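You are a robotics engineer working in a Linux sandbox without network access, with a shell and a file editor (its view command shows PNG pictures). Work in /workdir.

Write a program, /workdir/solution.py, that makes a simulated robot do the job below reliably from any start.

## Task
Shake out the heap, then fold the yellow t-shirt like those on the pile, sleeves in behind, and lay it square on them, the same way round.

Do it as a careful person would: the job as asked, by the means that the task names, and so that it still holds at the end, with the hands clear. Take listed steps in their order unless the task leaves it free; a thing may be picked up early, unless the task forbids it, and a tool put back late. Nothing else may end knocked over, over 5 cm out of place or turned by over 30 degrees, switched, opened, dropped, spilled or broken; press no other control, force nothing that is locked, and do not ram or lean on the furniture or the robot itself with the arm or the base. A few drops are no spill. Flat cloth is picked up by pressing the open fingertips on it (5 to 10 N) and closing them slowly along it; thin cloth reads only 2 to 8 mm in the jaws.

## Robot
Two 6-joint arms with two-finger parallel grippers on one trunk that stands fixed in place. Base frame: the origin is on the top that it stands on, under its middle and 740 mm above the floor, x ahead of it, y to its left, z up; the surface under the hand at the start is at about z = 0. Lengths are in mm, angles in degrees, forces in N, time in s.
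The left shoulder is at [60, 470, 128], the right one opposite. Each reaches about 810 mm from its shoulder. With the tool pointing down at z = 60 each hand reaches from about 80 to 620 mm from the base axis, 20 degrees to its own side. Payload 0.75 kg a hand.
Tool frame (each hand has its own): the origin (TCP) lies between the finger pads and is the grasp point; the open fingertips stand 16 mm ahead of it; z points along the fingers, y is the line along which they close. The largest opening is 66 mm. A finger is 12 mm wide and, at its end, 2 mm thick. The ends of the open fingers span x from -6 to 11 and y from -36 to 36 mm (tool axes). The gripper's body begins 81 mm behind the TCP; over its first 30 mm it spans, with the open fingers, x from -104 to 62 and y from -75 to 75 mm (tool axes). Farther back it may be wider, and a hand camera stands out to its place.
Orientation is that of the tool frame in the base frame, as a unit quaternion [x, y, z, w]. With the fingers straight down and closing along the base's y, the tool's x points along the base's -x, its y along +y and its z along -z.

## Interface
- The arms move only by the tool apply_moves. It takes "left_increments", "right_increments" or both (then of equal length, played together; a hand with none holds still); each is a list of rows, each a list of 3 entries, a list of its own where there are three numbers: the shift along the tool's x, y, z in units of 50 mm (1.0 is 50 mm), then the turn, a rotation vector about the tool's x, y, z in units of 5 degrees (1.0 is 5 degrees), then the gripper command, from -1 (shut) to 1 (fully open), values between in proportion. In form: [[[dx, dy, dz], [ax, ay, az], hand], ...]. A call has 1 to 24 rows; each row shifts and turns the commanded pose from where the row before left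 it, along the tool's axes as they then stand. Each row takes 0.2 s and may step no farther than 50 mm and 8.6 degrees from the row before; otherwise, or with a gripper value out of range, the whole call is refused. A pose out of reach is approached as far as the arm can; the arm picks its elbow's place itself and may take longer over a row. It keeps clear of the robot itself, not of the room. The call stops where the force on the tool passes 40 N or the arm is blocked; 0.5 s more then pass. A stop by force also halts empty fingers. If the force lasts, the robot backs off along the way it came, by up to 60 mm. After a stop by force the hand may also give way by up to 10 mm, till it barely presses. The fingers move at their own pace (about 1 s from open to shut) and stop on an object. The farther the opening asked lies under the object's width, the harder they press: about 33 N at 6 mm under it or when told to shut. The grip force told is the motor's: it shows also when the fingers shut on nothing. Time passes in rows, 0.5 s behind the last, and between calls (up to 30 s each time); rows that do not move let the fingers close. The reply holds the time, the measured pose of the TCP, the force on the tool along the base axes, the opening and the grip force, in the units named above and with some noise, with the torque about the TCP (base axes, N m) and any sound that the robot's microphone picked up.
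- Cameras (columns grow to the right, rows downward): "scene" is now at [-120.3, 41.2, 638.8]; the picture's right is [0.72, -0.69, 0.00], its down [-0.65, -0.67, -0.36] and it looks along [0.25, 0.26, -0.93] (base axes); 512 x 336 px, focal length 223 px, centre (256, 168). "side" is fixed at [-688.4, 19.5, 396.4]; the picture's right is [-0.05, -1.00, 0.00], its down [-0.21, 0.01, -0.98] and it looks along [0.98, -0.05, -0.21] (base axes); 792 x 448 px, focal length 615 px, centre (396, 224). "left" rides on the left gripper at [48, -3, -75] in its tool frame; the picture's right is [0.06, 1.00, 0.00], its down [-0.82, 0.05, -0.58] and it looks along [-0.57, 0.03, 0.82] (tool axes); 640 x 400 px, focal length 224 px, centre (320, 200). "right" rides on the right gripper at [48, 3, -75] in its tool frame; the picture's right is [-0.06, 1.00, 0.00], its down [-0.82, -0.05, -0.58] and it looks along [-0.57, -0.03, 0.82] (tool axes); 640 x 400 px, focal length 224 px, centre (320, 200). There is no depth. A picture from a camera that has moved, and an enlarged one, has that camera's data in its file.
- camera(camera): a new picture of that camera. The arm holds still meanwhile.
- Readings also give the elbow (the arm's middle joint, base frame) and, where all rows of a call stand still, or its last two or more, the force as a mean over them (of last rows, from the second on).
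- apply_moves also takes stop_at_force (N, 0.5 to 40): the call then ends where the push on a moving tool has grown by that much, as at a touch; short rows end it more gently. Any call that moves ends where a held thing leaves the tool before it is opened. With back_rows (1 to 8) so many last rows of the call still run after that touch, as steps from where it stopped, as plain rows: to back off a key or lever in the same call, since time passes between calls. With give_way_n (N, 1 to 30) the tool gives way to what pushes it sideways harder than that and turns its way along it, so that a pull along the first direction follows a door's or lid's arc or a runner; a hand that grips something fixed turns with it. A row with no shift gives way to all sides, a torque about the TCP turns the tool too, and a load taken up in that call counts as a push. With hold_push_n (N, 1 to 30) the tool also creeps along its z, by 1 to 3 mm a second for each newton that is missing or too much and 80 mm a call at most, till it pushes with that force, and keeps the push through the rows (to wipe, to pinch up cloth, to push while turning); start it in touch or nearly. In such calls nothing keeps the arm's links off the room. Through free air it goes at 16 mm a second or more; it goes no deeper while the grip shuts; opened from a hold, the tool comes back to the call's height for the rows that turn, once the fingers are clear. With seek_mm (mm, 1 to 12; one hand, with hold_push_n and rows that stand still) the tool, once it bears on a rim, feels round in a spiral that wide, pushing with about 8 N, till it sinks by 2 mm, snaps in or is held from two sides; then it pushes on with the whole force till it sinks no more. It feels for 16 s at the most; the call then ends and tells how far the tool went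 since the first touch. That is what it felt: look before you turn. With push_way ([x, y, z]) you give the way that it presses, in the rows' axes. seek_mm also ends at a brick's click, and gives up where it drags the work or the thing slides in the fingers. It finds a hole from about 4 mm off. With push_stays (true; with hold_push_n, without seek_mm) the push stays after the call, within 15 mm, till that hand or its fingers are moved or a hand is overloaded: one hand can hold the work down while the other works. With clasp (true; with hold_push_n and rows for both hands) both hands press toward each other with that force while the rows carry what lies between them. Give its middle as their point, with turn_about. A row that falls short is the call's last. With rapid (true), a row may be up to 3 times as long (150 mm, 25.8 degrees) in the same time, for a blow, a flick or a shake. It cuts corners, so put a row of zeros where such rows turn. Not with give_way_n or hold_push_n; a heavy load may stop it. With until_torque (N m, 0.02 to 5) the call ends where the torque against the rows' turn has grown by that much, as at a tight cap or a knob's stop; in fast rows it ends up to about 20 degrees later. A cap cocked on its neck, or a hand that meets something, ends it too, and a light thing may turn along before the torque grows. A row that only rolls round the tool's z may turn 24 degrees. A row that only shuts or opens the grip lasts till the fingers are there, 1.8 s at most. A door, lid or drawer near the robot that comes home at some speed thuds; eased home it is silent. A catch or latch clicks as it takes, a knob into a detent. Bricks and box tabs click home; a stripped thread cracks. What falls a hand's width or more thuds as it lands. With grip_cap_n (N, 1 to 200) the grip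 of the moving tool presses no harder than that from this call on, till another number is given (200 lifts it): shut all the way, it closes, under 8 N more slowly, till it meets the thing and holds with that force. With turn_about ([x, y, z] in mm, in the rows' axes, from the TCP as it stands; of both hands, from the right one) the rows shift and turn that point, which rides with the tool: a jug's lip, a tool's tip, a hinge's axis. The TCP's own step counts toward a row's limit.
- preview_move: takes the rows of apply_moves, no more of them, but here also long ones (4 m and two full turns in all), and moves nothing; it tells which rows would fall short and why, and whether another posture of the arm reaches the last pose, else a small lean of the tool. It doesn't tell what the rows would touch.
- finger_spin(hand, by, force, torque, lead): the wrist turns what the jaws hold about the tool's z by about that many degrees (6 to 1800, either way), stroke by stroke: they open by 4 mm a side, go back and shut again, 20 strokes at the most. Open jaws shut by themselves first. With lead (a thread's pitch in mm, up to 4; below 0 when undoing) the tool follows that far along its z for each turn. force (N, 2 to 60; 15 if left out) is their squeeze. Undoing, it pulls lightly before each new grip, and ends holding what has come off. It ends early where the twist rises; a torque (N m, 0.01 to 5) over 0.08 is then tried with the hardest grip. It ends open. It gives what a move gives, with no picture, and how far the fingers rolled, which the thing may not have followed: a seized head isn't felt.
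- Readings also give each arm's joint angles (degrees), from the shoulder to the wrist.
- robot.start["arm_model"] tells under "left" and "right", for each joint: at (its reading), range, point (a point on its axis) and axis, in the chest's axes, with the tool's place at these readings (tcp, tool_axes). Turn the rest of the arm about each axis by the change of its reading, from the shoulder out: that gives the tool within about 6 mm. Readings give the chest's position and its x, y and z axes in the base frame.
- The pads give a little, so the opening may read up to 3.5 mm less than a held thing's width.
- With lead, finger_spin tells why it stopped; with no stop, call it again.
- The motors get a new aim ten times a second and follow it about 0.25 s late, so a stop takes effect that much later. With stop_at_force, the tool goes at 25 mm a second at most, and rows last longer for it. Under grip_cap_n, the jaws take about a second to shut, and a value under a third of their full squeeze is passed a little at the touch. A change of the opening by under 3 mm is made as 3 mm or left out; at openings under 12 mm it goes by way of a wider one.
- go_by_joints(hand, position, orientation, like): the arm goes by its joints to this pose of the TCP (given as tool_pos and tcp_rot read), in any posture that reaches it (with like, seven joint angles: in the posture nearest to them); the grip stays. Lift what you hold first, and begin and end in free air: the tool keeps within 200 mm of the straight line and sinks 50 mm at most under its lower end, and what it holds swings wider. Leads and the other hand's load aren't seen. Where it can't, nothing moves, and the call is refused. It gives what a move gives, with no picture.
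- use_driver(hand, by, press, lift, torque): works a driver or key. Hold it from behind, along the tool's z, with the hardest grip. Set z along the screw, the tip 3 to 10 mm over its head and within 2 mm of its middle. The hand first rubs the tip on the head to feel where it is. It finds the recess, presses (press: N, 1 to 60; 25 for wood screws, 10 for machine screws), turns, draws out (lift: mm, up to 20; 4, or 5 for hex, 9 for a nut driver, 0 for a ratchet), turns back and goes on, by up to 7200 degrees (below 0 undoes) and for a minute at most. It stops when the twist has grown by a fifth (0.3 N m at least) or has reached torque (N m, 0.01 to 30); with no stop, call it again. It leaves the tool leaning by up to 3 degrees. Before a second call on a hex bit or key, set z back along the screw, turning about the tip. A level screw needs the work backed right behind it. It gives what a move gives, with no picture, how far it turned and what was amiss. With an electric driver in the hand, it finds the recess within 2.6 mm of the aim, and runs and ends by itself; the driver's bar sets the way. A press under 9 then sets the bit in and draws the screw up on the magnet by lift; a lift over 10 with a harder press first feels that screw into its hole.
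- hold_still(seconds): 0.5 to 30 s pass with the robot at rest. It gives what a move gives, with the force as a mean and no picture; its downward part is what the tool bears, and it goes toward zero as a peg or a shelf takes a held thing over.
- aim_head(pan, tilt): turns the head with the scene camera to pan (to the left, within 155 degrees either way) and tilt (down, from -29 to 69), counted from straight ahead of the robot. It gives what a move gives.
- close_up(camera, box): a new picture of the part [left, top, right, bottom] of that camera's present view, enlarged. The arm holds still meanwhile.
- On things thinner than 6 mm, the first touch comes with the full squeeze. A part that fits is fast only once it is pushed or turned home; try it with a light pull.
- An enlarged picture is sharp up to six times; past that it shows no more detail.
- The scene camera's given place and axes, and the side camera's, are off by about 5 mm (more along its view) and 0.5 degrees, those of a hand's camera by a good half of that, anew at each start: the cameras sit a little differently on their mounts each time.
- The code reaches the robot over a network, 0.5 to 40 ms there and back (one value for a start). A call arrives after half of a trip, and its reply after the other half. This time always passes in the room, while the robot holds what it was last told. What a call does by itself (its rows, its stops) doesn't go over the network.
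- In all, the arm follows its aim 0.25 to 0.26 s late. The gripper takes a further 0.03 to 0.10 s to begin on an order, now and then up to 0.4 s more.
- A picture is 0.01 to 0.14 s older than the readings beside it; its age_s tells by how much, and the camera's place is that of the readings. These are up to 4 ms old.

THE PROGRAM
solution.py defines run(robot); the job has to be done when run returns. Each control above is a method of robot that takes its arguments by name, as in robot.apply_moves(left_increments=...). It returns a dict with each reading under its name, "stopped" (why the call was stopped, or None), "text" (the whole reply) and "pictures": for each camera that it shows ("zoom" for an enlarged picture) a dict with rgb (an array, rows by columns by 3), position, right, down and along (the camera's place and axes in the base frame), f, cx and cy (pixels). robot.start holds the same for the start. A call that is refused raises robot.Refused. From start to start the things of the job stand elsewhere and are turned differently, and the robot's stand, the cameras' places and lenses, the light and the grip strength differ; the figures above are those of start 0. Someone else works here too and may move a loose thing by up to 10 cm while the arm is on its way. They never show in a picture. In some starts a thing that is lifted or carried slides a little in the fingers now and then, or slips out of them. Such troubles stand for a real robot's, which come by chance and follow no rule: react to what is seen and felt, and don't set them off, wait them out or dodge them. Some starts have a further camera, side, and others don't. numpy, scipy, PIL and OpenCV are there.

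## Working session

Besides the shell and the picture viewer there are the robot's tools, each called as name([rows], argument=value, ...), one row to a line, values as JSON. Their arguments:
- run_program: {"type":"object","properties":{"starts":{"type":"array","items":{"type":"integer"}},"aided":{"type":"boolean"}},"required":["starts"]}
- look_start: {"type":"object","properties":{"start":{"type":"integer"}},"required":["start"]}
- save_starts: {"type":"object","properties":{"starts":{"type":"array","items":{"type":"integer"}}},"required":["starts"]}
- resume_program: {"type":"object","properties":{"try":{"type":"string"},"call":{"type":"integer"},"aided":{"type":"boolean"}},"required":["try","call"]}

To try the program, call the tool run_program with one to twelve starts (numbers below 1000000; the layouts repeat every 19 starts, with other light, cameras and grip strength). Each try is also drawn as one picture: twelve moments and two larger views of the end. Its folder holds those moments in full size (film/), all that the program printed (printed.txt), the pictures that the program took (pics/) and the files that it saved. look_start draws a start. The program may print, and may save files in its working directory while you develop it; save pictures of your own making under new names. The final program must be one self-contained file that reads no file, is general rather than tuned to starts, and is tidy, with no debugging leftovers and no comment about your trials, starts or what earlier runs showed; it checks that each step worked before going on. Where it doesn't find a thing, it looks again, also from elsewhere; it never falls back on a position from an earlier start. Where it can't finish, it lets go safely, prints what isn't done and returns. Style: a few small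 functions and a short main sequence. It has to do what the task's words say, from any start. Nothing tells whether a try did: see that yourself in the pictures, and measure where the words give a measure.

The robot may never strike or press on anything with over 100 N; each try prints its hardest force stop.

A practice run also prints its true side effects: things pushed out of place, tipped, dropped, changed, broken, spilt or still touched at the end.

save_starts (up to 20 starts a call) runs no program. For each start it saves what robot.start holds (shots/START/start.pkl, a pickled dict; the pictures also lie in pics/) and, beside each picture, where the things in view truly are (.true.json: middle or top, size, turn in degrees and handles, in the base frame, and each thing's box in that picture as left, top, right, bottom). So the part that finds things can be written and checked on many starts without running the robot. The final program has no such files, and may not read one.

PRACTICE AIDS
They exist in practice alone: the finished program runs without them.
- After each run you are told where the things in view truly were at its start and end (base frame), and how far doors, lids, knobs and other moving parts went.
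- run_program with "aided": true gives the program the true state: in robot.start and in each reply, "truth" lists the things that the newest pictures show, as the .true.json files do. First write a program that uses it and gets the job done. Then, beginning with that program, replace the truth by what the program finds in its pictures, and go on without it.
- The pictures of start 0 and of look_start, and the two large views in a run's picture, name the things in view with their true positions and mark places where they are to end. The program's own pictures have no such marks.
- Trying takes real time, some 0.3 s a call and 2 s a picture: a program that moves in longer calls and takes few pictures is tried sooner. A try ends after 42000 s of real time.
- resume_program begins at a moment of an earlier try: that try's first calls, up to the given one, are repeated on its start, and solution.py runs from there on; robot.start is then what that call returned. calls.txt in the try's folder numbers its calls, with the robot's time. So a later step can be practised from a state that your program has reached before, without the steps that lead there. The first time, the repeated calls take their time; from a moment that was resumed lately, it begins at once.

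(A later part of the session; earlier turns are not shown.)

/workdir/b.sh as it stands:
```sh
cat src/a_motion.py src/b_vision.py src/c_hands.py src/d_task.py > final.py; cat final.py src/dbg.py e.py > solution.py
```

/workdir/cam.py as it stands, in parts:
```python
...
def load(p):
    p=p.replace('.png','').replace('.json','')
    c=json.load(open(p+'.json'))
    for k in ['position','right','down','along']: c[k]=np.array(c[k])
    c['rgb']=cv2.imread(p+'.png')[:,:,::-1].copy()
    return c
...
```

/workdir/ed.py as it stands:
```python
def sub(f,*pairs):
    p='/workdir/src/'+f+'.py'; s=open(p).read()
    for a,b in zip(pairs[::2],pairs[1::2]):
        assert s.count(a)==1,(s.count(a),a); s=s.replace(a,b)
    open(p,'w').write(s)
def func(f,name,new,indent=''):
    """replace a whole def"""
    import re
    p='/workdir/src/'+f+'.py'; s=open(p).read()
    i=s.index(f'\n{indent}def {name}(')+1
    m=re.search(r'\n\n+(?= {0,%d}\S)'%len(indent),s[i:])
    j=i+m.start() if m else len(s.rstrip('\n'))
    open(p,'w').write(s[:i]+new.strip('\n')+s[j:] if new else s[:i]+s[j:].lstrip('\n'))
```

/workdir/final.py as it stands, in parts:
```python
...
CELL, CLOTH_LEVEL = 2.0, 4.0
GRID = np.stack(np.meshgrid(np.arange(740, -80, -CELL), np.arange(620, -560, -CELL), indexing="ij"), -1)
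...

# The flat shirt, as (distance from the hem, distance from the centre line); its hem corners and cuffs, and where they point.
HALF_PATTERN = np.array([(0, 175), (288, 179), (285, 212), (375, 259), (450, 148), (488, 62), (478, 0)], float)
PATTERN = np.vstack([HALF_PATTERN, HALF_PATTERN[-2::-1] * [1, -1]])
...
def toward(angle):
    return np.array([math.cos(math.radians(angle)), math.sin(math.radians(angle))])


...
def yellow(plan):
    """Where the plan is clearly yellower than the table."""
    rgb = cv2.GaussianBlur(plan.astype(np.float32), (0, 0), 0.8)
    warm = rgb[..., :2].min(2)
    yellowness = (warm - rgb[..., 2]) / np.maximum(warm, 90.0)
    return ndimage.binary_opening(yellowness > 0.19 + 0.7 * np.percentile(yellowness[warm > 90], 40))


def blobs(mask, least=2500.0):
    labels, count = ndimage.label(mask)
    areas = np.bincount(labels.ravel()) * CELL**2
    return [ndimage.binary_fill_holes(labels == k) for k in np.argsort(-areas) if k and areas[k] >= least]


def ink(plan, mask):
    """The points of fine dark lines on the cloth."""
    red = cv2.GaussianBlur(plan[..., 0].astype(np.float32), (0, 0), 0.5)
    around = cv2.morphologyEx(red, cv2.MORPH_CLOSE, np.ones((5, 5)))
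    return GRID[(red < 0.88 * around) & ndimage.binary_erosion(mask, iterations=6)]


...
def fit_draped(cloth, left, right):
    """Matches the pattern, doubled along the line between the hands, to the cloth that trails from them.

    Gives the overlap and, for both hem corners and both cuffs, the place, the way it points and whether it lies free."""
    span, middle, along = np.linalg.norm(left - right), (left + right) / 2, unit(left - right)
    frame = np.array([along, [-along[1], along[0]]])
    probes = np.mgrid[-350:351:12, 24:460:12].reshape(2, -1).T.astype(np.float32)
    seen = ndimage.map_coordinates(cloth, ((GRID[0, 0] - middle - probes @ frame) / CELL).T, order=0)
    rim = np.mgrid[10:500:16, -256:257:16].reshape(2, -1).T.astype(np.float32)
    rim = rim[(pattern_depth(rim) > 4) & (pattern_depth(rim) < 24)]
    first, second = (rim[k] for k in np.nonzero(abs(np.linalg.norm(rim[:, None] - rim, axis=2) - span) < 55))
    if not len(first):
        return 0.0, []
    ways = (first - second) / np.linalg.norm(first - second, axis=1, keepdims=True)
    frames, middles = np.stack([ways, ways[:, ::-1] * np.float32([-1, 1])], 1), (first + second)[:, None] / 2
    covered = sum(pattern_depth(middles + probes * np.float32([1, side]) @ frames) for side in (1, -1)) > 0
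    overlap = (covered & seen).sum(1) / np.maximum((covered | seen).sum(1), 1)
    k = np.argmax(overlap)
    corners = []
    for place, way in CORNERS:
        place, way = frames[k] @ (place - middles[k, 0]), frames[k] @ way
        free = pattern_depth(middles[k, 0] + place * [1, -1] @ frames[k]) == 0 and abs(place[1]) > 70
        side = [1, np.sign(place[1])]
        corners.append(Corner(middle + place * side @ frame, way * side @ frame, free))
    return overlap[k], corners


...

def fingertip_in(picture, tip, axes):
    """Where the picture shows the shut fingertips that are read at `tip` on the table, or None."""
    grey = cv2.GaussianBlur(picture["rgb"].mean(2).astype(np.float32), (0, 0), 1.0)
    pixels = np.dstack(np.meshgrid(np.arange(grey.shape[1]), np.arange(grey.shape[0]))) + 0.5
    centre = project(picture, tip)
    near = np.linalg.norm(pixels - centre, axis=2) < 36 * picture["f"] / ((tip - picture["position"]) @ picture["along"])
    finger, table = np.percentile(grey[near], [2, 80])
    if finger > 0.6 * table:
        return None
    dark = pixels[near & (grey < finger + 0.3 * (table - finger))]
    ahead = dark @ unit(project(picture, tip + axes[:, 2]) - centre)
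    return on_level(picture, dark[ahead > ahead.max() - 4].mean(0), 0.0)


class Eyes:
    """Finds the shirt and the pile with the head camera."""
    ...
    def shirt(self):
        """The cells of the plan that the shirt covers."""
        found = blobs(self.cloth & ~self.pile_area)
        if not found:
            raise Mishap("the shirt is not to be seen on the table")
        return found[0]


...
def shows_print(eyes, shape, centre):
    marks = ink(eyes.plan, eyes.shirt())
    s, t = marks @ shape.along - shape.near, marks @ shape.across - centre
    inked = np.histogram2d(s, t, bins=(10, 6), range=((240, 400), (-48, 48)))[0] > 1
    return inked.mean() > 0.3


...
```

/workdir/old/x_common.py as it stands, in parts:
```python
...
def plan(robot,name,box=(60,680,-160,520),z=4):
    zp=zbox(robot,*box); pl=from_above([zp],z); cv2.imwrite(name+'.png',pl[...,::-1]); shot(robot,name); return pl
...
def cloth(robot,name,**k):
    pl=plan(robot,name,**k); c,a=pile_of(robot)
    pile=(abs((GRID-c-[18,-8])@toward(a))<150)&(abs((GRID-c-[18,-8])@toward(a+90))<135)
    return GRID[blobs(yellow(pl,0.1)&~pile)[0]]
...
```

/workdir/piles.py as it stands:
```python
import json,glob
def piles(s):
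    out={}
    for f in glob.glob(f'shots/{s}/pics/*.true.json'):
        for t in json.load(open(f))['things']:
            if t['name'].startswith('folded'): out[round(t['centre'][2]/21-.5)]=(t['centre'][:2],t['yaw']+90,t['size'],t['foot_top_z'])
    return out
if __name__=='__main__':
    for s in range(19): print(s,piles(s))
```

View /workdir/v/a.png

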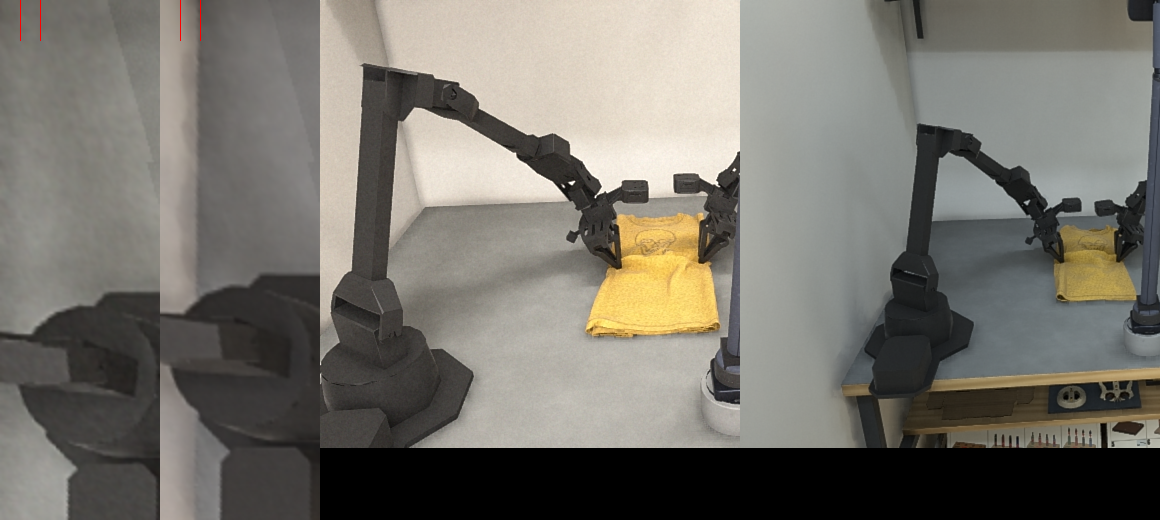

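```bash
cd /workdir
grep -c 'no posture' runs/026*/log.txt | tr '\n' ' ' | sed 's/runs.026_start//g; s/.log.txt//g'; echo; python3 - <<'E'
import re,glob,pickle
from final import *
from piles import piles
out=[]
for d in sorted(glob.glob('runs/019_*')+glob.glob('runs/021_*')+glob.glob('runs/026_*')):
    L=open(d+'/log.txt').read().split('\n')
    for i,l in enumerate(L):
        if l.startswith('> lay_face_up'):
            w=re.findall(r' w=([\d.]+) g=(\d+)',L[i-1]); slip=any('slipped' in k for k in L[i:i+5])
            out.append('/'.join(f'{a}@{b}' for a,b in w)+('!SLIP' if slip else ''))
print(' '.join(out))
for d in sorted(glob.glob('runs/021_*')+glob.glob('runs/026_*')):
    s=int(d.split('start')[-1]); o=[o for o in pickle.load(open(d+'/data.pkl','rb')) if o['pile'] and 'offset' in o][0]
    if s%19==11: continue
    t=open(d+'/log.txt').read(); tips=re.findall(r'calibrate t=.*real.*l \(([^)]*)\).*r \(([^)]*)\)',t)[-1]; seen=re.findall(r'= fingertip_in \(([^)]*)\)',t)
    e=[(np.array(a.split(','),float)-np.array(b.split(','),float))[:2].round().astype(int).tolist() for a,b in zip(tips,seen)]
    raw=(o['pile'][0]-o['offset'][:2]-piles(s%19)[1][0]); print(s,'raw',raw.round(),'off',o['offset'][:2].round(),'net',(raw+o['offset'][:2]).round(),e)
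E
```

```text
10:0 12:0 13:0 14:0 15:0 16:0 21:0 23:0 26:0 28:0 36:0 6:0 
2.0@33/1.3@33 2.6@33/2.2@33 2.3@20/3.5@3 1.6@19/2.5@20 1.4@33/2.5@10 2.9@4/2.3@29 3.3@20/1.7@20 1.9@26/4.6@7 1.9@25/2.3@25 2.6@34/2.3@33 2.3@33/3.8@33 1.5@28/2.5@28 1.2@28/1.5@28 3.5@26/1.9@26 2.2@25/1.9@26 2.9@9/1.3@32 2.2@33/1.4@33 4.2@10/1.9@33 1.6@20/1.8@20 3.2@32/2.2@32 1.4@33/1.8@34 4.9@8/1.4@29 2.6@20/1.7@20 4.2@9/1.5@25 2.9@33/2.3@33 1.8@28/1.2@28 5.0@7/1.9@26 2.8@29/2.6@6 2.8@28/3.6@5 1.8@27/1.5@27 2.7@28/1.5@27 1.9@33/2.3@33 1.5@33/1.1@33 3.9@10/2.0@33 1.8@29/1.8@29 1.1@33/0.7@32 1.5@33/1.3@33!SLIP 1.6@33/1.6@33 2.0@32/2.0@32 1.4@27/1.4@27!SLIP 3.2@21/2.5@21 3.2@21/2.5@21 1.6@33/1.2@33 1.7@33/2.0@33 3.7@5/2.0@8 2.4@33/1.9@10 4.0@7/2.9@33
0 raw [2. 3.] off [ 1. -0.] net [3. 3.] [[0, -4], [2, 3]]
1 raw [7. 3.] off [-12.  -2.] net [-5.  1.] [[-8, -6], [-16, 2]]
17 raw [10. -0.] off [-13.   2.] net [-4.  2.] [[-17, -1], [-8, 5]]
18 raw [-1.  1.] off [-3. -5.] net [-4. -4.] [[-5, -7], [-2, -4]]
2 raw [ 6. -1.] off [-13.  -5.] net [-7. -7.] [[-12, -9], [-14, -2]]
3 raw [ 1. -3.] off [1. 4.] net [2. 1.] [[1, 3], [1, 6]]
4 raw [ 6. -0.] off [-3. -3.] net [ 3. -3.] [[-3, -3], [-3, -2]]
5 raw [11. -1.] off [-9. -8.] net [ 2. -8.] [[-6, -9], [-12, -6]]
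7 raw [ 1. -1.] off [-2. -6.] net [-2. -7.] [[-5, -5], [1, -7]]
8 raw [  5. -12.] off [-10.   6.] net [-5. -5.] [[-12, 4], [-8, 8]]
9 raw [-1. -0.] off [6. 1.] net [5. 0.] [[9, -1], [2, 2]]
10 raw [6. 6.] off [-0. -3.] net [6. 3.] [[-2, -4], [2, -3]]
12 raw [ 5. -5.] off [-4.  7.] net [1. 2.] [[-6, 3], [-1, 12]]
13 raw [10. -3.] off [-17.  -6.] net [ -7. -10.] [[-16, -10], [-17, -2]]
14 raw [11. -5.] off [-10.   5.] net [ 1. -0.] [[-11, 5], [-10, 5]]
15 raw [11.  3.] off [-12.  -1.] net [-1.  2.] [[-13, -5], [-11, 3]]
16 raw [8. 6.] off [-18. -13.] net [-10.  -7.] [[-20, -18], [-15, -8]]
21 raw [ 1. -1.] off [-3. -0.] net [-2. -1.] [[-2, -1], [-4, 1]]
23 raw [  9. -15.] off [-24.   3.] net [-14. -12.] [[-24, 0], [-24, 6]]
26 raw [ 1. -5.] off [-3.  3.] net [-2. -2.] [[-6, 4], [1, 0]]
28 raw [2. 1.] off [-5. -4.] net [-3. -4.] [[-2, -6], [-7, -2]]
36 raw [ 3. -4.] off [-8.  1.] net [-5. -4.] [[-13, -3], [-3, 4]]
6 raw [-6.  2.] off [14. -3.] net [ 8. -1.] [[14, -5], [14, 0]]
```

```bash
cd /workdir && python3 - <<'E'
from ed import *
sub('b_vision','''def ink(plan, mask):
    """The points of fine dark lines on the cloth."""
    red = cv2.GaussianBlur(plan[..., 0].astype(np.float32), (0, 0), 0.5)
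    around = cv2.morphologyEx(red, cv2.MORPH_CLOSE, np.ones((5, 5)))
    return GRID[(red < 0.88 * around) & ndimage.binary_erosion(mask, iterations=6)]
''','''def cells_at(cells, points):
    return ndimage.map_coordinates(cells.astype(np.float32), np.moveaxis((GRID[0, 0] - points) / CELL, -1, 0), order=1)


def ink(plan, mask):
    """How much darker than the cloth around them its fine lines are: seams and print."""
    red = cv2.GaussianBlur(plan[..., 0].astype(np.float32), (0, 0), 0.5) + 1
    return (1 - red / cv2.morphologyEx(red, cv2.MORPH_CLOSE, np.ones((5, 5)))) * ndimage.binary_erosion(mask, iterations=6)
''','''    seen = ndimage.map_coordinates(cloth, ((GRID[0, 0] - middle - probes @ frame) / CELL).T, order=0)
''','''    seen = cells_at(cloth, middle + probes @ frame) > 0.5
''','''def fingertip_in(''','''def mirror_line(lines):
    """The t about which the lines on a folded shirt's collar end mirror best, and how well they do, from 0 to 1."""
    band = ndimage.gaussian_filter(np.clip(lines, 0.04, 0.13), 1.5)[(PILE_S > 10) & (PILE_S < 110)]
    fits = [(np.corrcoef(band[:, k + 5:k + 32].ravel(), band[:, k - 5:k - 32:-1].ravel())[0, 1], PILE_T[k])
            for k in np.nonzero(abs(PILE_T) < 45)[0]]
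    return max(fits)[::-1]


def fingertip_in(''')
s=open('src/b_vision.py').read()
s+='''
    def on_pile(self, cells):
        """The plan's cells, drawn in the pile's axes at the height of a shirt that lies on it."""
        middle, angle = self.pile
        camera = self.view["position"] + self.offset
        points = middle + PILE_S[:, None, None] * toward(angle) + PILE_T[:, None] * toward(angle + 90)
        return cells_at(cells, camera[:2] + (points - camera[:2]) * (camera[2] - CLOTH_LEVEL) / (camera[2] - 55))
'''
open('src/b_vision.py','w').write(s)
sub('a_motion','''
# The flat shirt''','''# The places, along and across the pile from its middle, at which it is drawn.
PILE_S = PILE_T = np.arange(-200, 201, CELL)

# The flat shirt''')
sub('d_task','marks = ink(eyes.plan, eyes.shirt())','marks = GRID[ink(eyes.plan, eyes.shirt()) > 0.12]')
E
sh b.sh; cat > chk.py <<'E'
import sys,glob,pickle
from final import *
from piles import piles
def eyes_of(d,o):
    E=Eyes.__new__(Eyes); E.offset=o['offset']; E.view={'position':o['cam']}; E.plan=cv2.imread(f"{d}/{o['name']}.png")[...,::-1].copy(); E.cloth=yellow(E.plan); return E
def samples(runs):
  for d in [d for r in runs.split(',') for d in sorted(glob.glob(f'runs/{r}_start*'),key=lambda d:int(d.split('start')[-1]))]:
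    s=int(d.split('start')[-1]); D=[o for o in pickle.load(open(d+'/data.pkl','rb')) if o['name'][0]=='p']
    for b,o in zip(D,D[1:]):
        if 'overhang' in o['name'] or 'fault' in o['name']:
            B,E=eyes_of(d,b),eyes_of(d,o); B.pile=E.pile=o['pile']
            t=[t for t in o['truth'] if t['name']=='yellow t-shirt'][0]; c0,a0=piles(s%19).get(1,([56,-199],15))[:2]; F0=np.array([toward(a0),toward(a0+90)])
            yield f'{d[5:8]}/{s}',B,E,(np.array(t['corners'])[:,:2]-c0)@F0.T,F0@(np.array(t['neck'][:2])-c0)
if __name__=='__main__':
  for n,B,E,C,neck in samples(sys.argv[1]):
    b,a=B.on_pile(B.cloth)>.5,E.on_pile(E.cloth)>.5
    ext=lambda m:np.array([PILE_S[m.any(1)][[0,-1]],PILE_T[m.any(0)][[0,-1]]]).ravel().astype(int) if m.any() else None
    b=blobs(b)[0]; a=blobs(a)[0]; new=ndimage.binary_opening(a&~ndimage.binary_dilation(b),np.ones((2,2)))
    print(n,'before',ext(b),'after',ext(a),'new',ext(new),'| true',int(C[:,0].min()),int(neck[0]),int(C[:,1].min()),int(C[:,1].max()),'| neck',int(neck[1]),'%.0f %.2f'%mirror_line(E.on_pile(ink(E.plan,E.cloth))),'pile %.0f %.2f'%mirror_line(B.on_pile(ink(B.plan,B.cloth))))
E
python3 chk.py 021,026
```

```text
021/0 before [-126  100  -94  114] after [-128  134 -116  124] new [-104  134 -116  124] | true -108 143 -120 113 | neck -1 -4 0.66 pile 14 0.72
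021/3 before [-128   98  -96  110] after [-142  114 -128  116] new [-142  112 -128  116] | true -136 106 -127 116 | neck -25 -26 0.66 pile 12 0.79
021/4 before [-132   98  -98  108] after [-164  112 -140  122] new [-164  112 -140  122] | true -114 120 -148 99 | neck -24 -18 0.51 pile 10 0.72
021/7 before [-132   98  -98  108] after [-138  128 -128  110] new [-138  128 -128  110] | true -131 122 -132 100 | neck -16 -16 0.41 pile 10 0.59
021/8 before [-128  102  -92  124] after [-142  114 -124  134] new [-142  114 -124  134] | true -122 110 -111 127 | neck -1 -2 0.45 pile 20 0.65
021/11 before [-124  104  -94  116] after [-140  122 -118  122] new [-140  122 -118  122] | true -130 124 -125 104 | neck -3 -10 0.66 pile 16 0.67
021/17 before [-124  104  -90  126] after [-126  140 -118  126] new [-126  140 -118   88] | true -111 140 -115 109 | neck -1 -4 0.52 pile 20 0.53
021/18 before [-134   98  -96  112] after [-134  134 -124  130] new [-110  134 -122  130] | true -115 127 -126 129 | neck -9 -18 0.46 pile 12 0.78
026/6 before [-130   96  -96  110] after [-130  124 -114  128] new [-112  124 -114  126] | true -113 124 -109 102 | neck 0 -4 0.57 pile 12 0.75
026/10 before [-130   94  -94  114] after [-138  122 -106  128] new [-138  122 -106  128] | true -127 114 -100 119 | neck 14 -44 0.25 pile 14 0.71
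026/10 before [-130   94  -94  114] after [-132  126 -108  122] new [-132  124 -108  122] | true -118 117 -96 117 | neck 20 -36 0.49 pile 14 0.72
026/12 before [-124  102  -94  118] after [-142  124 -116  134] new [-142  124 -116  132] | true -134 114 -110 128 | neck 17 -36 0.54 pile 16 0.61
026/13 before [-126  104  -96  116] after [-140  118 -126  124] new [-140  118 -126  124] | true -133 111 -118 119 | neck -17 -18 0.73 pile 16 0.79
026/14 before [-130   98  -94  114] after [-158  116 -112  124] new [-158  116 -112  124] | true -127 107 -115 112 | neck 0 0 0.52 pile 14 0.79
026/15 before [-130   98  -94  112] after [-130  124 -114  132] new [-124  124 -114  132] | true -114 120 -117 118 | neck -11 -10 0.41 pile 12 0.69
026/16 before [-130  102  -96  114] after [-142  122 -130  122] new [-142  120 -130  122] | true -133 113 -120 93 | neck -18 -22 0.61 pile 12 0.74
026/21 before [-134   98  -98  110] after [-138  112 -120  134] new [-136  112 -120  134] | true -122 103 -116 129 | neck -19 -12 0.49 pile 10 0.72
026/21 before [-134   98  -98  110] after [-142  120 -120  130] new [-142  120 -120  130] | true -129 110 -122 130 | neck -11 -18 0.48 pile 10 0.76
026/26 before [-132   98  -98  106] after [-150  118 -126  110] new [-148  116 -124  108] | true -140 111 -126 103 | neck 2 -10 0.39 pile 10 0.81
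026/28 before [-132   98  -96  116] after [-138  122 -118  128] new [-138  122 -118  128] | true -131 114 -115 114 | neck -23 6 0.29 pile 14 0.73
026/36 before [-124  108  -90  130] after [-134  122 -120  130] new [-134  122 -120   76] | true -127 109 -111 91 | neck 5 -6 0.58 pile 22 0.48
026/36 before [-124  106  -90  128] after [-136  126 -122  128] new [-136  126 -122  106] | true -126 119 -102 93 | neck 1 -6 0.40 pile 22 0.48
```

```bash
cd /workdir && ls && wc -l src/*.py && cat src/a_motion.py
```

```text
__pycache__
b.sh
cam.py
chk.py
desync.py
e.py
ed.py
ev.py
final.py
fitcheck.py
flow.sh
g.py
inkv.py
log.txt
m.sh
mk
mock.py
mock2.py
old
pics
piles.py
runs
sh.py
shots
solution.py
src
start0
tr.py
v
  278 src/a_motion.py
  212 src/b_vision.py
   84 src/c_hands.py
  296 src/d_task.py
   78 src/dbg.py
  948 total
"""Shakes out a heaped t-shirt, folds it with the sleeves in behind, and lays it on the pile.

The shirt is regrasped until it hangs by its hem, and is laid out face up. It is then lifted along its right fold line
and laid down in a loop that turns both sides under. Last, it is lifted across its middle and drawn onto the pile.
Lengths are in mm and angles in degrees, in the base frame.
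"""
import math
import re
from collections import namedtuple

import cv2
import numpy as np
from scipy import ndimage
from scipy.spatial.transform import Rotation

HANDS = ("left", "right")
OTHER = {"left": "right", "right": "left"}
OPEN, SHUT = 1.0, -1.0
PLAIN_ROW, RAPID_ROW = (49.5, 8.5), (146.0, 25.0)
UP = np.array([0.0, 0.0, 1.0])
PARK = {"left": np.array([350.0, 440.0, 215.0]), "right": np.array([330.0, -400.0, 185.0])}
SHOULDER = {"left": np.array([60.0, 470.0, 128.0]), "right": np.array([60.0, -470.0, 128.0])}
UPPER_ARM, FOREARM, WRIST_TO_TIP, TCP_TO_TIP = 305.9, 300.0, 216.0, 16.0
# Balls round the gripper: x, y, z in tool axes from the fingertips, and radius.
GRIPPER = np.array([[-5, 0, -55, 28], [-8, 48, -108, 30], [-8, -48, -108, 30], [-60, 0, -122, 22], [-97, 0, -118, 26],
                    [45, 0, -93, 16], [-10, 0, -160, 36], [0, 0, -216, 45]], float)
# Bounds of the free room over the table.
SIDE_WALL, BACK_WALL, SHELF_FRONT, SHELF_UNDERSIDE = 572.0, 675.0, 370.0, 640.0

# The plan view of the table: its cell size, the height it is drawn at, and the place of each cell.
CELL, CLOTH_LEVEL = 2.0, 4.0
GRID = np.stack(np.meshgrid(np.arange(740, -80, -CELL), np.arange(620, -560, -CELL), indexing="ij"), -1)
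# The parts of the table, as x and y ranges, that the plan is put together from.
TILES = [((-80, 700), (-560, 620)), ((200, 680), (-380, 20)), ((-80, 260), (-380, 20)), ((-20, 260), (-20, 380)),
         ((230, 680), (-20, 420))]
# The places, along and across the pile from its middle, at which it is drawn.
PILE_S = PILE_T = np.arange(-200, 201, CELL)

# The flat shirt, as (distance from the hem, distance from the centre line); its hem corners and cuffs, and where they point.
HALF_PATTERN = np.array([(0, 175), (288, 179), (285, 212), (375, 259), (450, 148), (488, 62), (478, 0)], float)
PATTERN = np.vstack([HALF_PATTERN, HALF_PATTERN[-2::-1] * [1, -1]])
CORNERS = np.array([[(0, 175), (-0.7, 0.7)], [(0, -175), (-0.7, -0.7)], [(350, 246), (0, 1)], [(350, -246), (0, -1)]])
FOLDED_LENGTH, FOLDED_WIDTH = 244.0, 215.0
# The sides are folded in a little farther than that, as they spread again when the shirt is lifted.
STRIP_WIDTH = 199.0

OVER_PILE = ((85, 168), (30, 200), (-25, 170), (-84, 97), (-103, 66))

Corner = namedtuple("Corner", "place way free")
Spot = namedtuple("Spot", "place inward")


class Mishap(Exception):
    """A step did not work."""


def unit(v):
    v = np.asarray(v, float)
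    return v / max(np.linalg.norm(v), 1e-9)


def heading(v):
    return math.degrees(math.atan2(v[1], v[0]))


def toward(angle):
    return np.array([math.cos(math.radians(angle)), math.sin(math.radians(angle))])


def wrap(angle, period=360.0):
    return (angle + period / 2) % period - period / 2


def at(xy, z):
    return np.array([xy[0], xy[1], z], float)


def tool_axes(yaw, lean=0.0):
    """Fingers down, then leaning toward the heading `yaw`; they close across that heading."""
    return Rotation.from_euler("ZY", [yaw, 180.0 - lean], degrees=True).as_matrix()


def turned(axes, about, angle):
    return Rotation.from_rotvec(unit(about) * angle, degrees=True).as_matrix() @ axes


def outward(hand, point):
    return heading(np.asarray(point)[:2] - SHOULDER[hand][:2])


def possible(hand, tip, axes, other=None):
    """For each of several tool axes: whether the arm reaches the tip with them, clear of the room and the mast."""
    wrist = tip - WRIST_TO_TIP * axes[:, :, 2]
    w = wrist - SHOULDER[hand]
    far = np.linalg.norm(w, axis=1)
    good = (far > 150) & (far < UPPER_ARM + FOREARM - 10)
    far = np.clip(far, 150, UPPER_ARM + FOREARM - 10)
    waist, rise = np.arctan2(w[:, 1], w[:, 0]), np.arctan2(w[:, 2], np.hypot(w[:, 0], w[:, 1]))
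    shoulder = math.radians(78.75) - rise - np.arccos((UPPER_ARM**2 + far**2 - FOREARM**2) / (2 * UPPER_ARM * far))
    slope = rise - np.arccos((FOREARM**2 + far**2 - UPPER_ARM**2) / (2 * FOREARM * far))
    forearm = np.stack([np.cos(slope) * np.cos(waist), np.cos(slope) * np.sin(waist), np.sin(slope)], 1)
    across = np.stack([-np.sin(waist), np.cos(waist), 0 * waist], 1)
    m = np.stack([np.cross(across, forearm), across, forearm], 1) @ axes
    twist = wrap(np.arctan2(m[:, 1, 2], m[:, 0, 2]), math.pi)
    bend = np.degrees(np.arctan2(m[:, 0, 2] * np.cos(twist) + m[:, 1, 2] * np.sin(twist), m[:, 2, 2]))
    good &= (shoulder < math.radians(68)) & (abs(twist) < 1.3) & (bend > -100) & (bend < 120) & (np.hypot(w[:, 0], w[:, 1]) > 110)
    good &= SHOULDER[hand][1] - (20 - 300 * np.sin(shoulder)) * np.sin(waist) + 50 * np.cos(waist) < SIDE_WALL
    balls = [(tip + axes @ ball[:3], ball[3]) for ball in GRIPPER]
    if other is not None and np.linalg.norm(other[0] - tip) < 330:
        theirs = other[0] + GRIPPER[:, :3] @ other[1].T
        for centre, radius in balls:
            good &= (np.linalg.norm(centre[:, None] - theirs, axis=2) > radius + GRIPPER[:, 3] + 12).all(1)
    balls += [(wrist - back * forearm, 35) for back in (50, 100, 150, 200)]
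    for centre, radius in balls:
        x, y, z = centre.T
        good &= (z > radius + 8 + min(tip[2], 0)) & (x + radius < BACK_WALL) & (y + radius < SIDE_WALL)
        good &= (x + radius < SHELF_FRONT) | (z + radius < SHELF_UNDERSIDE)
        good &= np.hypot(x + 0.15 * (z - 70), y) > radius + np.where(z < 125, 48, 35)
    return good


TILTS = Rotation.from_rotvec([at(toward(way) * tilt, 0) for tilt in range(0, 112, 3)
                              for way in np.linspace(0, 360, min(1 + 2 * tilt, 48), endpoint=False)], degrees=True).as_matrix()


def within_reach(hand, tip, axes, other=None):
    """The tool axes, tilted as little as the arm needs to bring the fingertips there."""
    for tilts in np.split(TILTS, [1, 250]):
        good = possible(hand, tip, axes @ tilts, other)
        if good.any():
            return axes @ tilts[np.argmax(good)]
    return axes


def postures(poses):
    """The hands' (tip, axes), tilted as far as needed; the right hand makes room for the left."""
    found = {}
    for hand in sorted(poses):
        tip, axes = poses[hand]
        found[hand] = tip, within_reach(hand, tip, axes, found.get("left"))
    return found


def increment(start, end):
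    """The shift of the TCP and the turn from one (tip, axes) to another, in the first one's axes."""
    shift = end[0] - start[0] - TCP_TO_TIP * (end[1] - start[1])[:, 2]
    return start[1].T @ shift, Rotation.from_matrix(start[1].T @ end[1]).as_rotvec(degrees=True)


def steps(start, end, limit):
    """Even steps of the hands from one set of poses to another, none longer than `limit` (mm, degrees)."""
    moves = {h: increment(start[h], end[h]) for h in end}
    count = max(1, math.ceil(np.max(np.linalg.norm(list(moves.values()), axis=2) / limit)))
    return [{h: (start[h][0] + (end[h][0] - start[h][0]) * part,
                 start[h][1] @ Rotation.from_rotvec(moves[h][1] * part, degrees=True).as_matrix()) for h in end}
            for part in np.arange(1, count + 1) / count]


def natural(tips, lean=0.0):
    """Tool axes that face away from each hand's shoulder."""
    return {hand: tool_axes(outward(hand, tip), lean) for hand, tip in tips.items()}


def pair(middle, angle, z, span):
    """Places for both hands, the left one toward `angle` from their middle."""
    half = toward(angle) * span / 2
    return {"left": at(middle + half, z), "right": at(middle - half, z)}


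class Arms:
    """Collects a path for the fingertips of both hands, in the base frame, and runs it."""

    def __init__(self, robot):
        self.robot = robot
        self.reply = robot.start
        self.grip = {h: OPEN if self.width(h) > 20 else SHUT for h in HANDS}
        self.aim = {h: self.pose(h) for h in HANDS}
        self.commanded = dict(self.aim)
        self.axes = {h: self.aim[h][1] for h in HANDS}
        self.path, self.adrift = [], True

    def pose(self, hand):
        axes = Rotation.from_quat(self.reply[hand + "_tcp_rot"]).as_matrix()
        return self.reply[hand + "_tool_pos"] + TCP_TO_TIP * axes[:, 2], axes

    def tip(self, hand):
        return self.pose(hand)[0]

    def span(self):
        return np.linalg.norm(self.tip("left") - self.tip("right"))

    def width(self, hand):
        return self.reply[hand + "_width"]

    def push(self, hand):
        return self.reply[hand + "_wrist_force"][2]

    def holding(self):
        return [h for h in HANDS if self.grip[h] == SHUT and self.width(h) > 0.6]

    def park(self):
        """Clears the table. After a stop the commanded poses are known only roughly, so they are set anew there."""
        self.reach(PARK).run()
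        for hand, axes in natural(PARK).items() if self.adrift else ():
            self.reply = self.robot.go_by_joints(hand=hand, position=(PARK[hand] - TCP_TO_TIP * axes[:, 2]).tolist(),
                                                 orientation=Rotation.from_matrix(axes).as_quat().tolist())
            self.aim[hand] = self.commanded[hand] = self.pose(hand) if self.reply["stopped"] else (PARK[hand], axes)
        self.adrift = False

    def to(self, tips, axes=None, step=45.0):
        """Adds a straight leg of `step` mm a row. The hands keep their wished axes where they can."""
        self.axes.update(axes or {})
        limit = PLAIN_ROW if step < 50 else RAPID_ROW
        goals = postures({h: (np.array(p, float), self.axes[h]) for h, p in tips.items()})
        for poses in steps(self.aim, goals, (step, 0.93 * limit[1])):
            for part in steps(self.aim, postures(poses), limit):
                self.add(part)
        return self

    def reach(self, tips, lean=0.0):
        return self.to(tips, natural(tips, lean))

    def by(self, hands, shift, step=45.0):
        return self.to({h: self.aim[h][0] + shift for h in hands}, step=step)

    def carry(self, tips, axes=None):
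        """Runs one leg, aiming beyond its end by as much as the soft arms now trail."""
        self.to({h: tip + np.clip(self.aim[h][0] - self.tip(h), -15, 15) for h, tip in tips.items()}, axes, 32).run()

    def nudge(self, shifts):
        """Adds one short row without any turn."""
        return self.add({h: (self.aim[h][0] + shift, self.aim[h][1]) for h, shift in shifts.items()})

    def add(self, poses):
        if poses:
            self.path.append((poses, dict(self.grip)))
        self.aim = {**self.aim, **poses}
        return self

    def run(self):
        """Runs the path. It goes on after a row that fell short, or where the fingers let go of a fold that they only brushed."""
        path, self.path = self.path, []
        held = {h for h in self.holding() if self.width(h) < 20 and all(grip[h] == SHUT for _, grip in path)}
        trouble, breaks = None, 0
        while path and not trouble:
            trouble, done = self.send(path[:24])
            path = path[done:]
            if path and done < 24:
                breaks += 1
                trouble = trouble or ("the way is out of reach" if breaks > 12 else None)
                path[:1] = [(poses, path[0][1]) for poses in steps(self.commanded, path[0][0], PLAIN_ROW)]
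            if not held <= set(self.holding()):
                trouble = "the shirt slipped out of the fingers"
        self.aim = dict(self.commanded)
        if trouble:
            self.axes = {h: self.aim[h][1] for h in HANDS}
            raise Mishap(trouble)

    def send(self, path):
        """Runs one call; gives what stopped it, if anything, and the number of rows done."""
        rows, rapid, passed = {h: [] for poses, _ in path for h in poses}, False, []
        for poses, grip in path:
            for hand in rows:
                start, end = self.commanded[hand], poses.get(hand, self.commanded[hand])
                shift, spin = increment(start, end)
                rows[hand].append([(shift / 50).tolist(), (spin / 5).tolist(), grip[hand]])
                rapid |= np.linalg.norm(shift) > PLAIN_ROW[0] + 0.4 or np.linalg.norm(spin) > PLAIN_ROW[1] + 0.05
                self.commanded[hand] = end
            passed.append(dict(self.commanded))
        self.reply = self.robot.apply_moves(rapid=bool(rapid), **{h + "_increments": rows[h] for h in rows})
        stopped = self.reply["stopped"]
        row = re.search(r"row (\d+).*left the tool", stopped) if stopped else re.search(r"out of reach.*?row (\d+)", self.reply["text"])
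        if row:
            self.commanded = passed[int(row[1]) - 1]
        for hand in rows:
            if stopped or hand + " hand out of reach" in self.reply["text"]:
                self.commanded[hand], self.adrift = self.pose(hand), True
        return (None, int(row[1])) if row else (stopped, len(path))
```

```bash
cd /workdir && cat src/b_vision.py
```

```text
def project(picture, points):
    d = np.asarray(points, float) - picture["position"]
    depth = np.maximum(d @ picture["along"], 1.0)
    return np.stack([picture["cx"] + picture["f"] * (d @ picture["right"]) / depth,
                     picture["cy"] + picture["f"] * (d @ picture["down"]) / depth], -1)


def on_level(picture, pixel, z):
    """The point at height z that a pixel shows."""
    ray = picture["along"] + np.dot(np.subtract(pixel, (picture["cx"], picture["cy"])) / picture["f"],
                                    [picture["right"], picture["down"]])
    return picture["position"] + ray * (z - picture["position"][2]) / ray[2]


def from_above(pictures, z):
    """The pictures drawn on the level plane at height z; later ones cover earlier ones."""
    points = np.dstack([GRID, np.full(GRID.shape[:2], float(z))])
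    plan = np.zeros(points.shape, np.uint8)
    for picture in pictures:
        uv = (project(picture, points) - 0.5).astype(np.float32)
        cv2.remap(picture["rgb"], uv, None, cv2.INTER_LINEAR, plan, cv2.BORDER_TRANSPARENT)
    return plan


def yellow(plan):
    """Where the plan is clearly yellower than the table."""
    rgb = cv2.GaussianBlur(plan.astype(np.float32), (0, 0), 0.8)
    warm = rgb[..., :2].min(2)
    yellowness = (warm - rgb[..., 2]) / np.maximum(warm, 90.0)
    return ndimage.binary_opening(yellowness > 0.19 + 0.7 * np.percentile(yellowness[warm > 90], 40))


def blobs(mask, least=2500.0):
    labels, count = ndimage.label(mask)
    areas = np.bincount(labels.ravel()) * CELL**2
    return [ndimage.binary_fill_holes(labels == k) for k in np.argsort(-areas) if k and areas[k] >= least]


def cells_at(cells, points):
    return ndimage.map_coordinates(cells.astype(np.float32), np.moveaxis((GRID[0, 0] - points) / CELL, -1, 0), order=1)


def ink(plan, mask):
    """How much darker than the cloth around them its fine lines are: seams and print."""
    red = cv2.GaussianBlur(plan[..., 0].astype(np.float32), (0, 0), 0.5) + 1
    return (1 - red / cv2.morphologyEx(red, cv2.MORPH_CLOSE, np.ones((5, 5)))) * ndimage.binary_erosion(mask, iterations=6)


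def pattern_depth(points):
    """How far points lie inside the shirt's pattern; 0 outside."""
    shape = np.zeros((200, 200), np.uint8)
    cv2.fillPoly(shape, [np.int32((PATTERN[:, ::-1] + 300) / 4)], 1)
    index = np.clip((points + 300) / 4, 0, 199).astype(np.int16)
    return 4 * cv2.distanceTransform(shape, cv2.DIST_L2, 3)[index[..., 0], index[..., 1]]


def fit_draped(cloth, left, right):
    """Matches the pattern, doubled along the line between the hands, to the cloth that trails from them.

    Gives the overlap and, for both hem corners and both cuffs, the place, the way it points and whether it lies free."""
    span, middle, along = np.linalg.norm(left - right), (left + right) / 2, unit(left - right)
    frame = np.array([along, [-along[1], along[0]]])
    probes = np.mgrid[-350:351:12, 24:460:12].reshape(2, -1).T.astype(np.float32)
    seen = cells_at(cloth, middle + probes @ frame) > 0.5
    rim = np.mgrid[10:500:16, -256:257:16].reshape(2, -1).T.astype(np.float32)
    rim = rim[(pattern_depth(rim) > 4) & (pattern_depth(rim) < 24)]
    first, second = (rim[k] for k in np.nonzero(abs(np.linalg.norm(rim[:, None] - rim, axis=2) - span) < 55))
    if not len(first):
        return 0.0, []
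    ways = (first - second) / np.linalg.norm(first - second, axis=1, keepdims=True)
    frames, middles = np.stack([ways, ways[:, ::-1] * np.float32([-1, 1])], 1), (first + second)[:, None] / 2
    covered = sum(pattern_depth(middles + probes * np.float32([1, side]) @ frames) for side in (1, -1)) > 0
    overlap = (covered & seen).sum(1) / np.maximum((covered | seen).sum(1), 1)
    k = np.argmax(overlap)
    corners = []
    for place, way in CORNERS:
        place, way = frames[k] @ (place - middles[k, 0]), frames[k] @ way
        free = pattern_depth(middles[k, 0] + place * [1, -1] @ frames[k]) == 0 and abs(place[1]) > 70
        side = [1, np.sign(place[1])]
        corners.append(Corner(middle + place * side @ frame, way * side @ frame, free))
    return overlap[k], corners


def spot_at(points, corner, inset):
    inward = unit(points[np.linalg.norm(points - corner, axis=1) < 50].mean(0) - corner)
    return Spot(corner + inset * inward, inward)


def corner_near(points, guess, way, inset):
    """The spot to pinch the corner by that lies about `guess` and points along `way`."""
    corner = points[np.argmax(points @ way - 0.3 * np.linalg.norm(points - guess, axis=1))]
    if np.linalg.norm(corner - guess) > 130:
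        raise Mishap("a corner of the shirt is not where it should be")
    return spot_at(points, corner, inset)


class Outline:
    """Cloth that lies roughly lengthwise away from the robot, in its own axes: s along it and t to its left."""

    def __init__(self, points, angle=None):
        self.angle = wrap(cv2.minAreaRect(points.astype(np.float32))[2], 90.0) if angle is None else angle
        self.along, self.across = toward(self.angle), toward(self.angle + 90)
        self.s, self.t = points @ self.along, points @ self.across
        self.near, self.far = np.percentile(self.s, [0.3, 99.9])
        self.length = self.far - self.near

    def place(self, s, t):
        return s * self.along + t * self.across

    def edges(self, s):
        """The right and the left edge at s."""
        band = self.t[abs(self.s - s) < 8]
        if not len(band):
            raise Mishap("the shirt is shorter than it should be")
        return np.array([band.min(), band.max()])

    def ends(self, t):
        """The near and the far end at t."""
        band = self.s[abs(self.t - t) < 8]
        if not len(band):
            raise Mishap("the shirt is narrower than it should be")
        return np.array([band.min(), band.max()])


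def as_pile(points):
    """Middle and collar heading of the points if they look like the pile, else None.

    The camera also sees the pile's left flank, so the width is counted from its right edge."""
    shape = Outline(points)
    right, left = np.percentile(shape.t, [0.5, 99.5])
    filled = len(points) * CELL**2 / (shape.length * (left - right))
    if filled > 0.85 and abs(shape.length - FOLDED_LENGTH - 5) < 25 and abs(left - right - FOLDED_WIDTH - 8) < 25:
        return shape.place(shape.near + FOLDED_LENGTH / 2, right + FOLDED_WIDTH / 2 - 3), shape.angle
    return None


def mirror_line(lines):
    """The t about which the lines on a folded shirt's collar end mirror best, and how well they do, from 0 to 1."""
    band = ndimage.gaussian_filter(np.clip(lines, 0.04, 0.13), 1.5)[(PILE_S > 10) & (PILE_S < 110)]
    fits = [(np.corrcoef(band[:, k + 5:k + 32].ravel(), band[:, k - 5:k - 32:-1].ravel())[0, 1], PILE_T[k])
            for k in np.nonzero(abs(PILE_T) < 45)[0]]
    return max(fits)[::-1]


def fingertip_in(picture, tip, axes):
    """Where the picture shows the shut fingertips that are read at `tip` on the table, or None."""
    grey = cv2.GaussianBlur(picture["rgb"].mean(2).astype(np.float32), (0, 0), 1.0)
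    pixels = np.dstack(np.meshgrid(np.arange(grey.shape[1]), np.arange(grey.shape[0]))) + 0.5
    centre = project(picture, tip)
    near = np.linalg.norm(pixels - centre, axis=2) < 36 * picture["f"] / ((tip - picture["position"]) @ picture["along"])
    finger, table = np.percentile(grey[near], [2, 80])
    if finger > 0.6 * table:
        return None
    dark = pixels[near & (grey < finger + 0.3 * (table - finger))]
    ahead = dark @ unit(project(picture, tip + axes[:, 2]) - centre)
    return on_level(picture, dark[ahead > ahead.max() - 4].mean(0), 0.0)


class Eyes:
    """Finds the shirt and the pile with the head camera."""

    def __init__(self, robot):
        self.robot = robot
        self.offset = np.zeros(3)
        self.pile, self.pile_area = None, np.zeros(GRID.shape[:2], bool)
        self.turn_to(0)

    def turn_to(self, pan):
        self.pan = pan
        self.robot.aim_head(pan=pan, tilt=63)
        self.view = self.robot.camera(camera="scene")["pictures"]["scene"]

    def close_up(self, xs, ys):
        """An enlarged picture of that part of the table, its camera put right by the offset."""
        pixels = project(self.view, [(x, y, 0) for x in xs for y in ys])
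        box = [*np.maximum(pixels.min(0) - 3, 0), *np.minimum(pixels.max(0) + 3, self.view["rgb"].shape[1::-1])]
        picture = self.robot.close_up(camera="scene", box=[int(edge) for edge in box])["pictures"]["zoom"]
        return {**picture, "position": picture["position"] + self.offset}

    def raised(self, points, z):
        """The true places of points of the plan that lie at height z."""
        camera = self.view["position"] + self.offset
        return camera[:2] + (points - camera[:2]) * (camera[2] - z) / (camera[2] - CLOTH_LEVEL)

    def look(self):
        """Draws a new plan of the table."""
        self.plan = from_above([self.close_up(xs, ys) for xs, ys in TILES], CLOTH_LEVEL)
        self.cloth = yellow(self.plan)

    def find_pile(self):
        for blob in blobs(self.cloth):
            found = as_pile(self.raised(GRID[blob], 32.0))
            if found and found[0][1] < -60:
                self.pile, self.pile_area = found, ndimage.binary_dilation(blob, iterations=4)
                return True
        return False

    def shirt(self):
        """The cells of the plan that the shirt covers."""
        found = blobs(self.cloth & ~self.pile_area)
        if not found:
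            raise Mishap("the shirt is not to be seen on the table")
        return found[0]

    def on_pile(self, cells):
        """The plan's cells, drawn in the pile's axes at the height of a shirt that lies on it."""
        middle, angle = self.pile
        camera = self.view["position"] + self.offset
        points = middle + PILE_S[:, None, None] * toward(angle) + PILE_T[:, None] * toward(angle + 90)
        return cells_at(cells, camera[:2] + (points - camera[:2]) * (camera[2] - CLOTH_LEVEL) / (camera[2] - 55))
```

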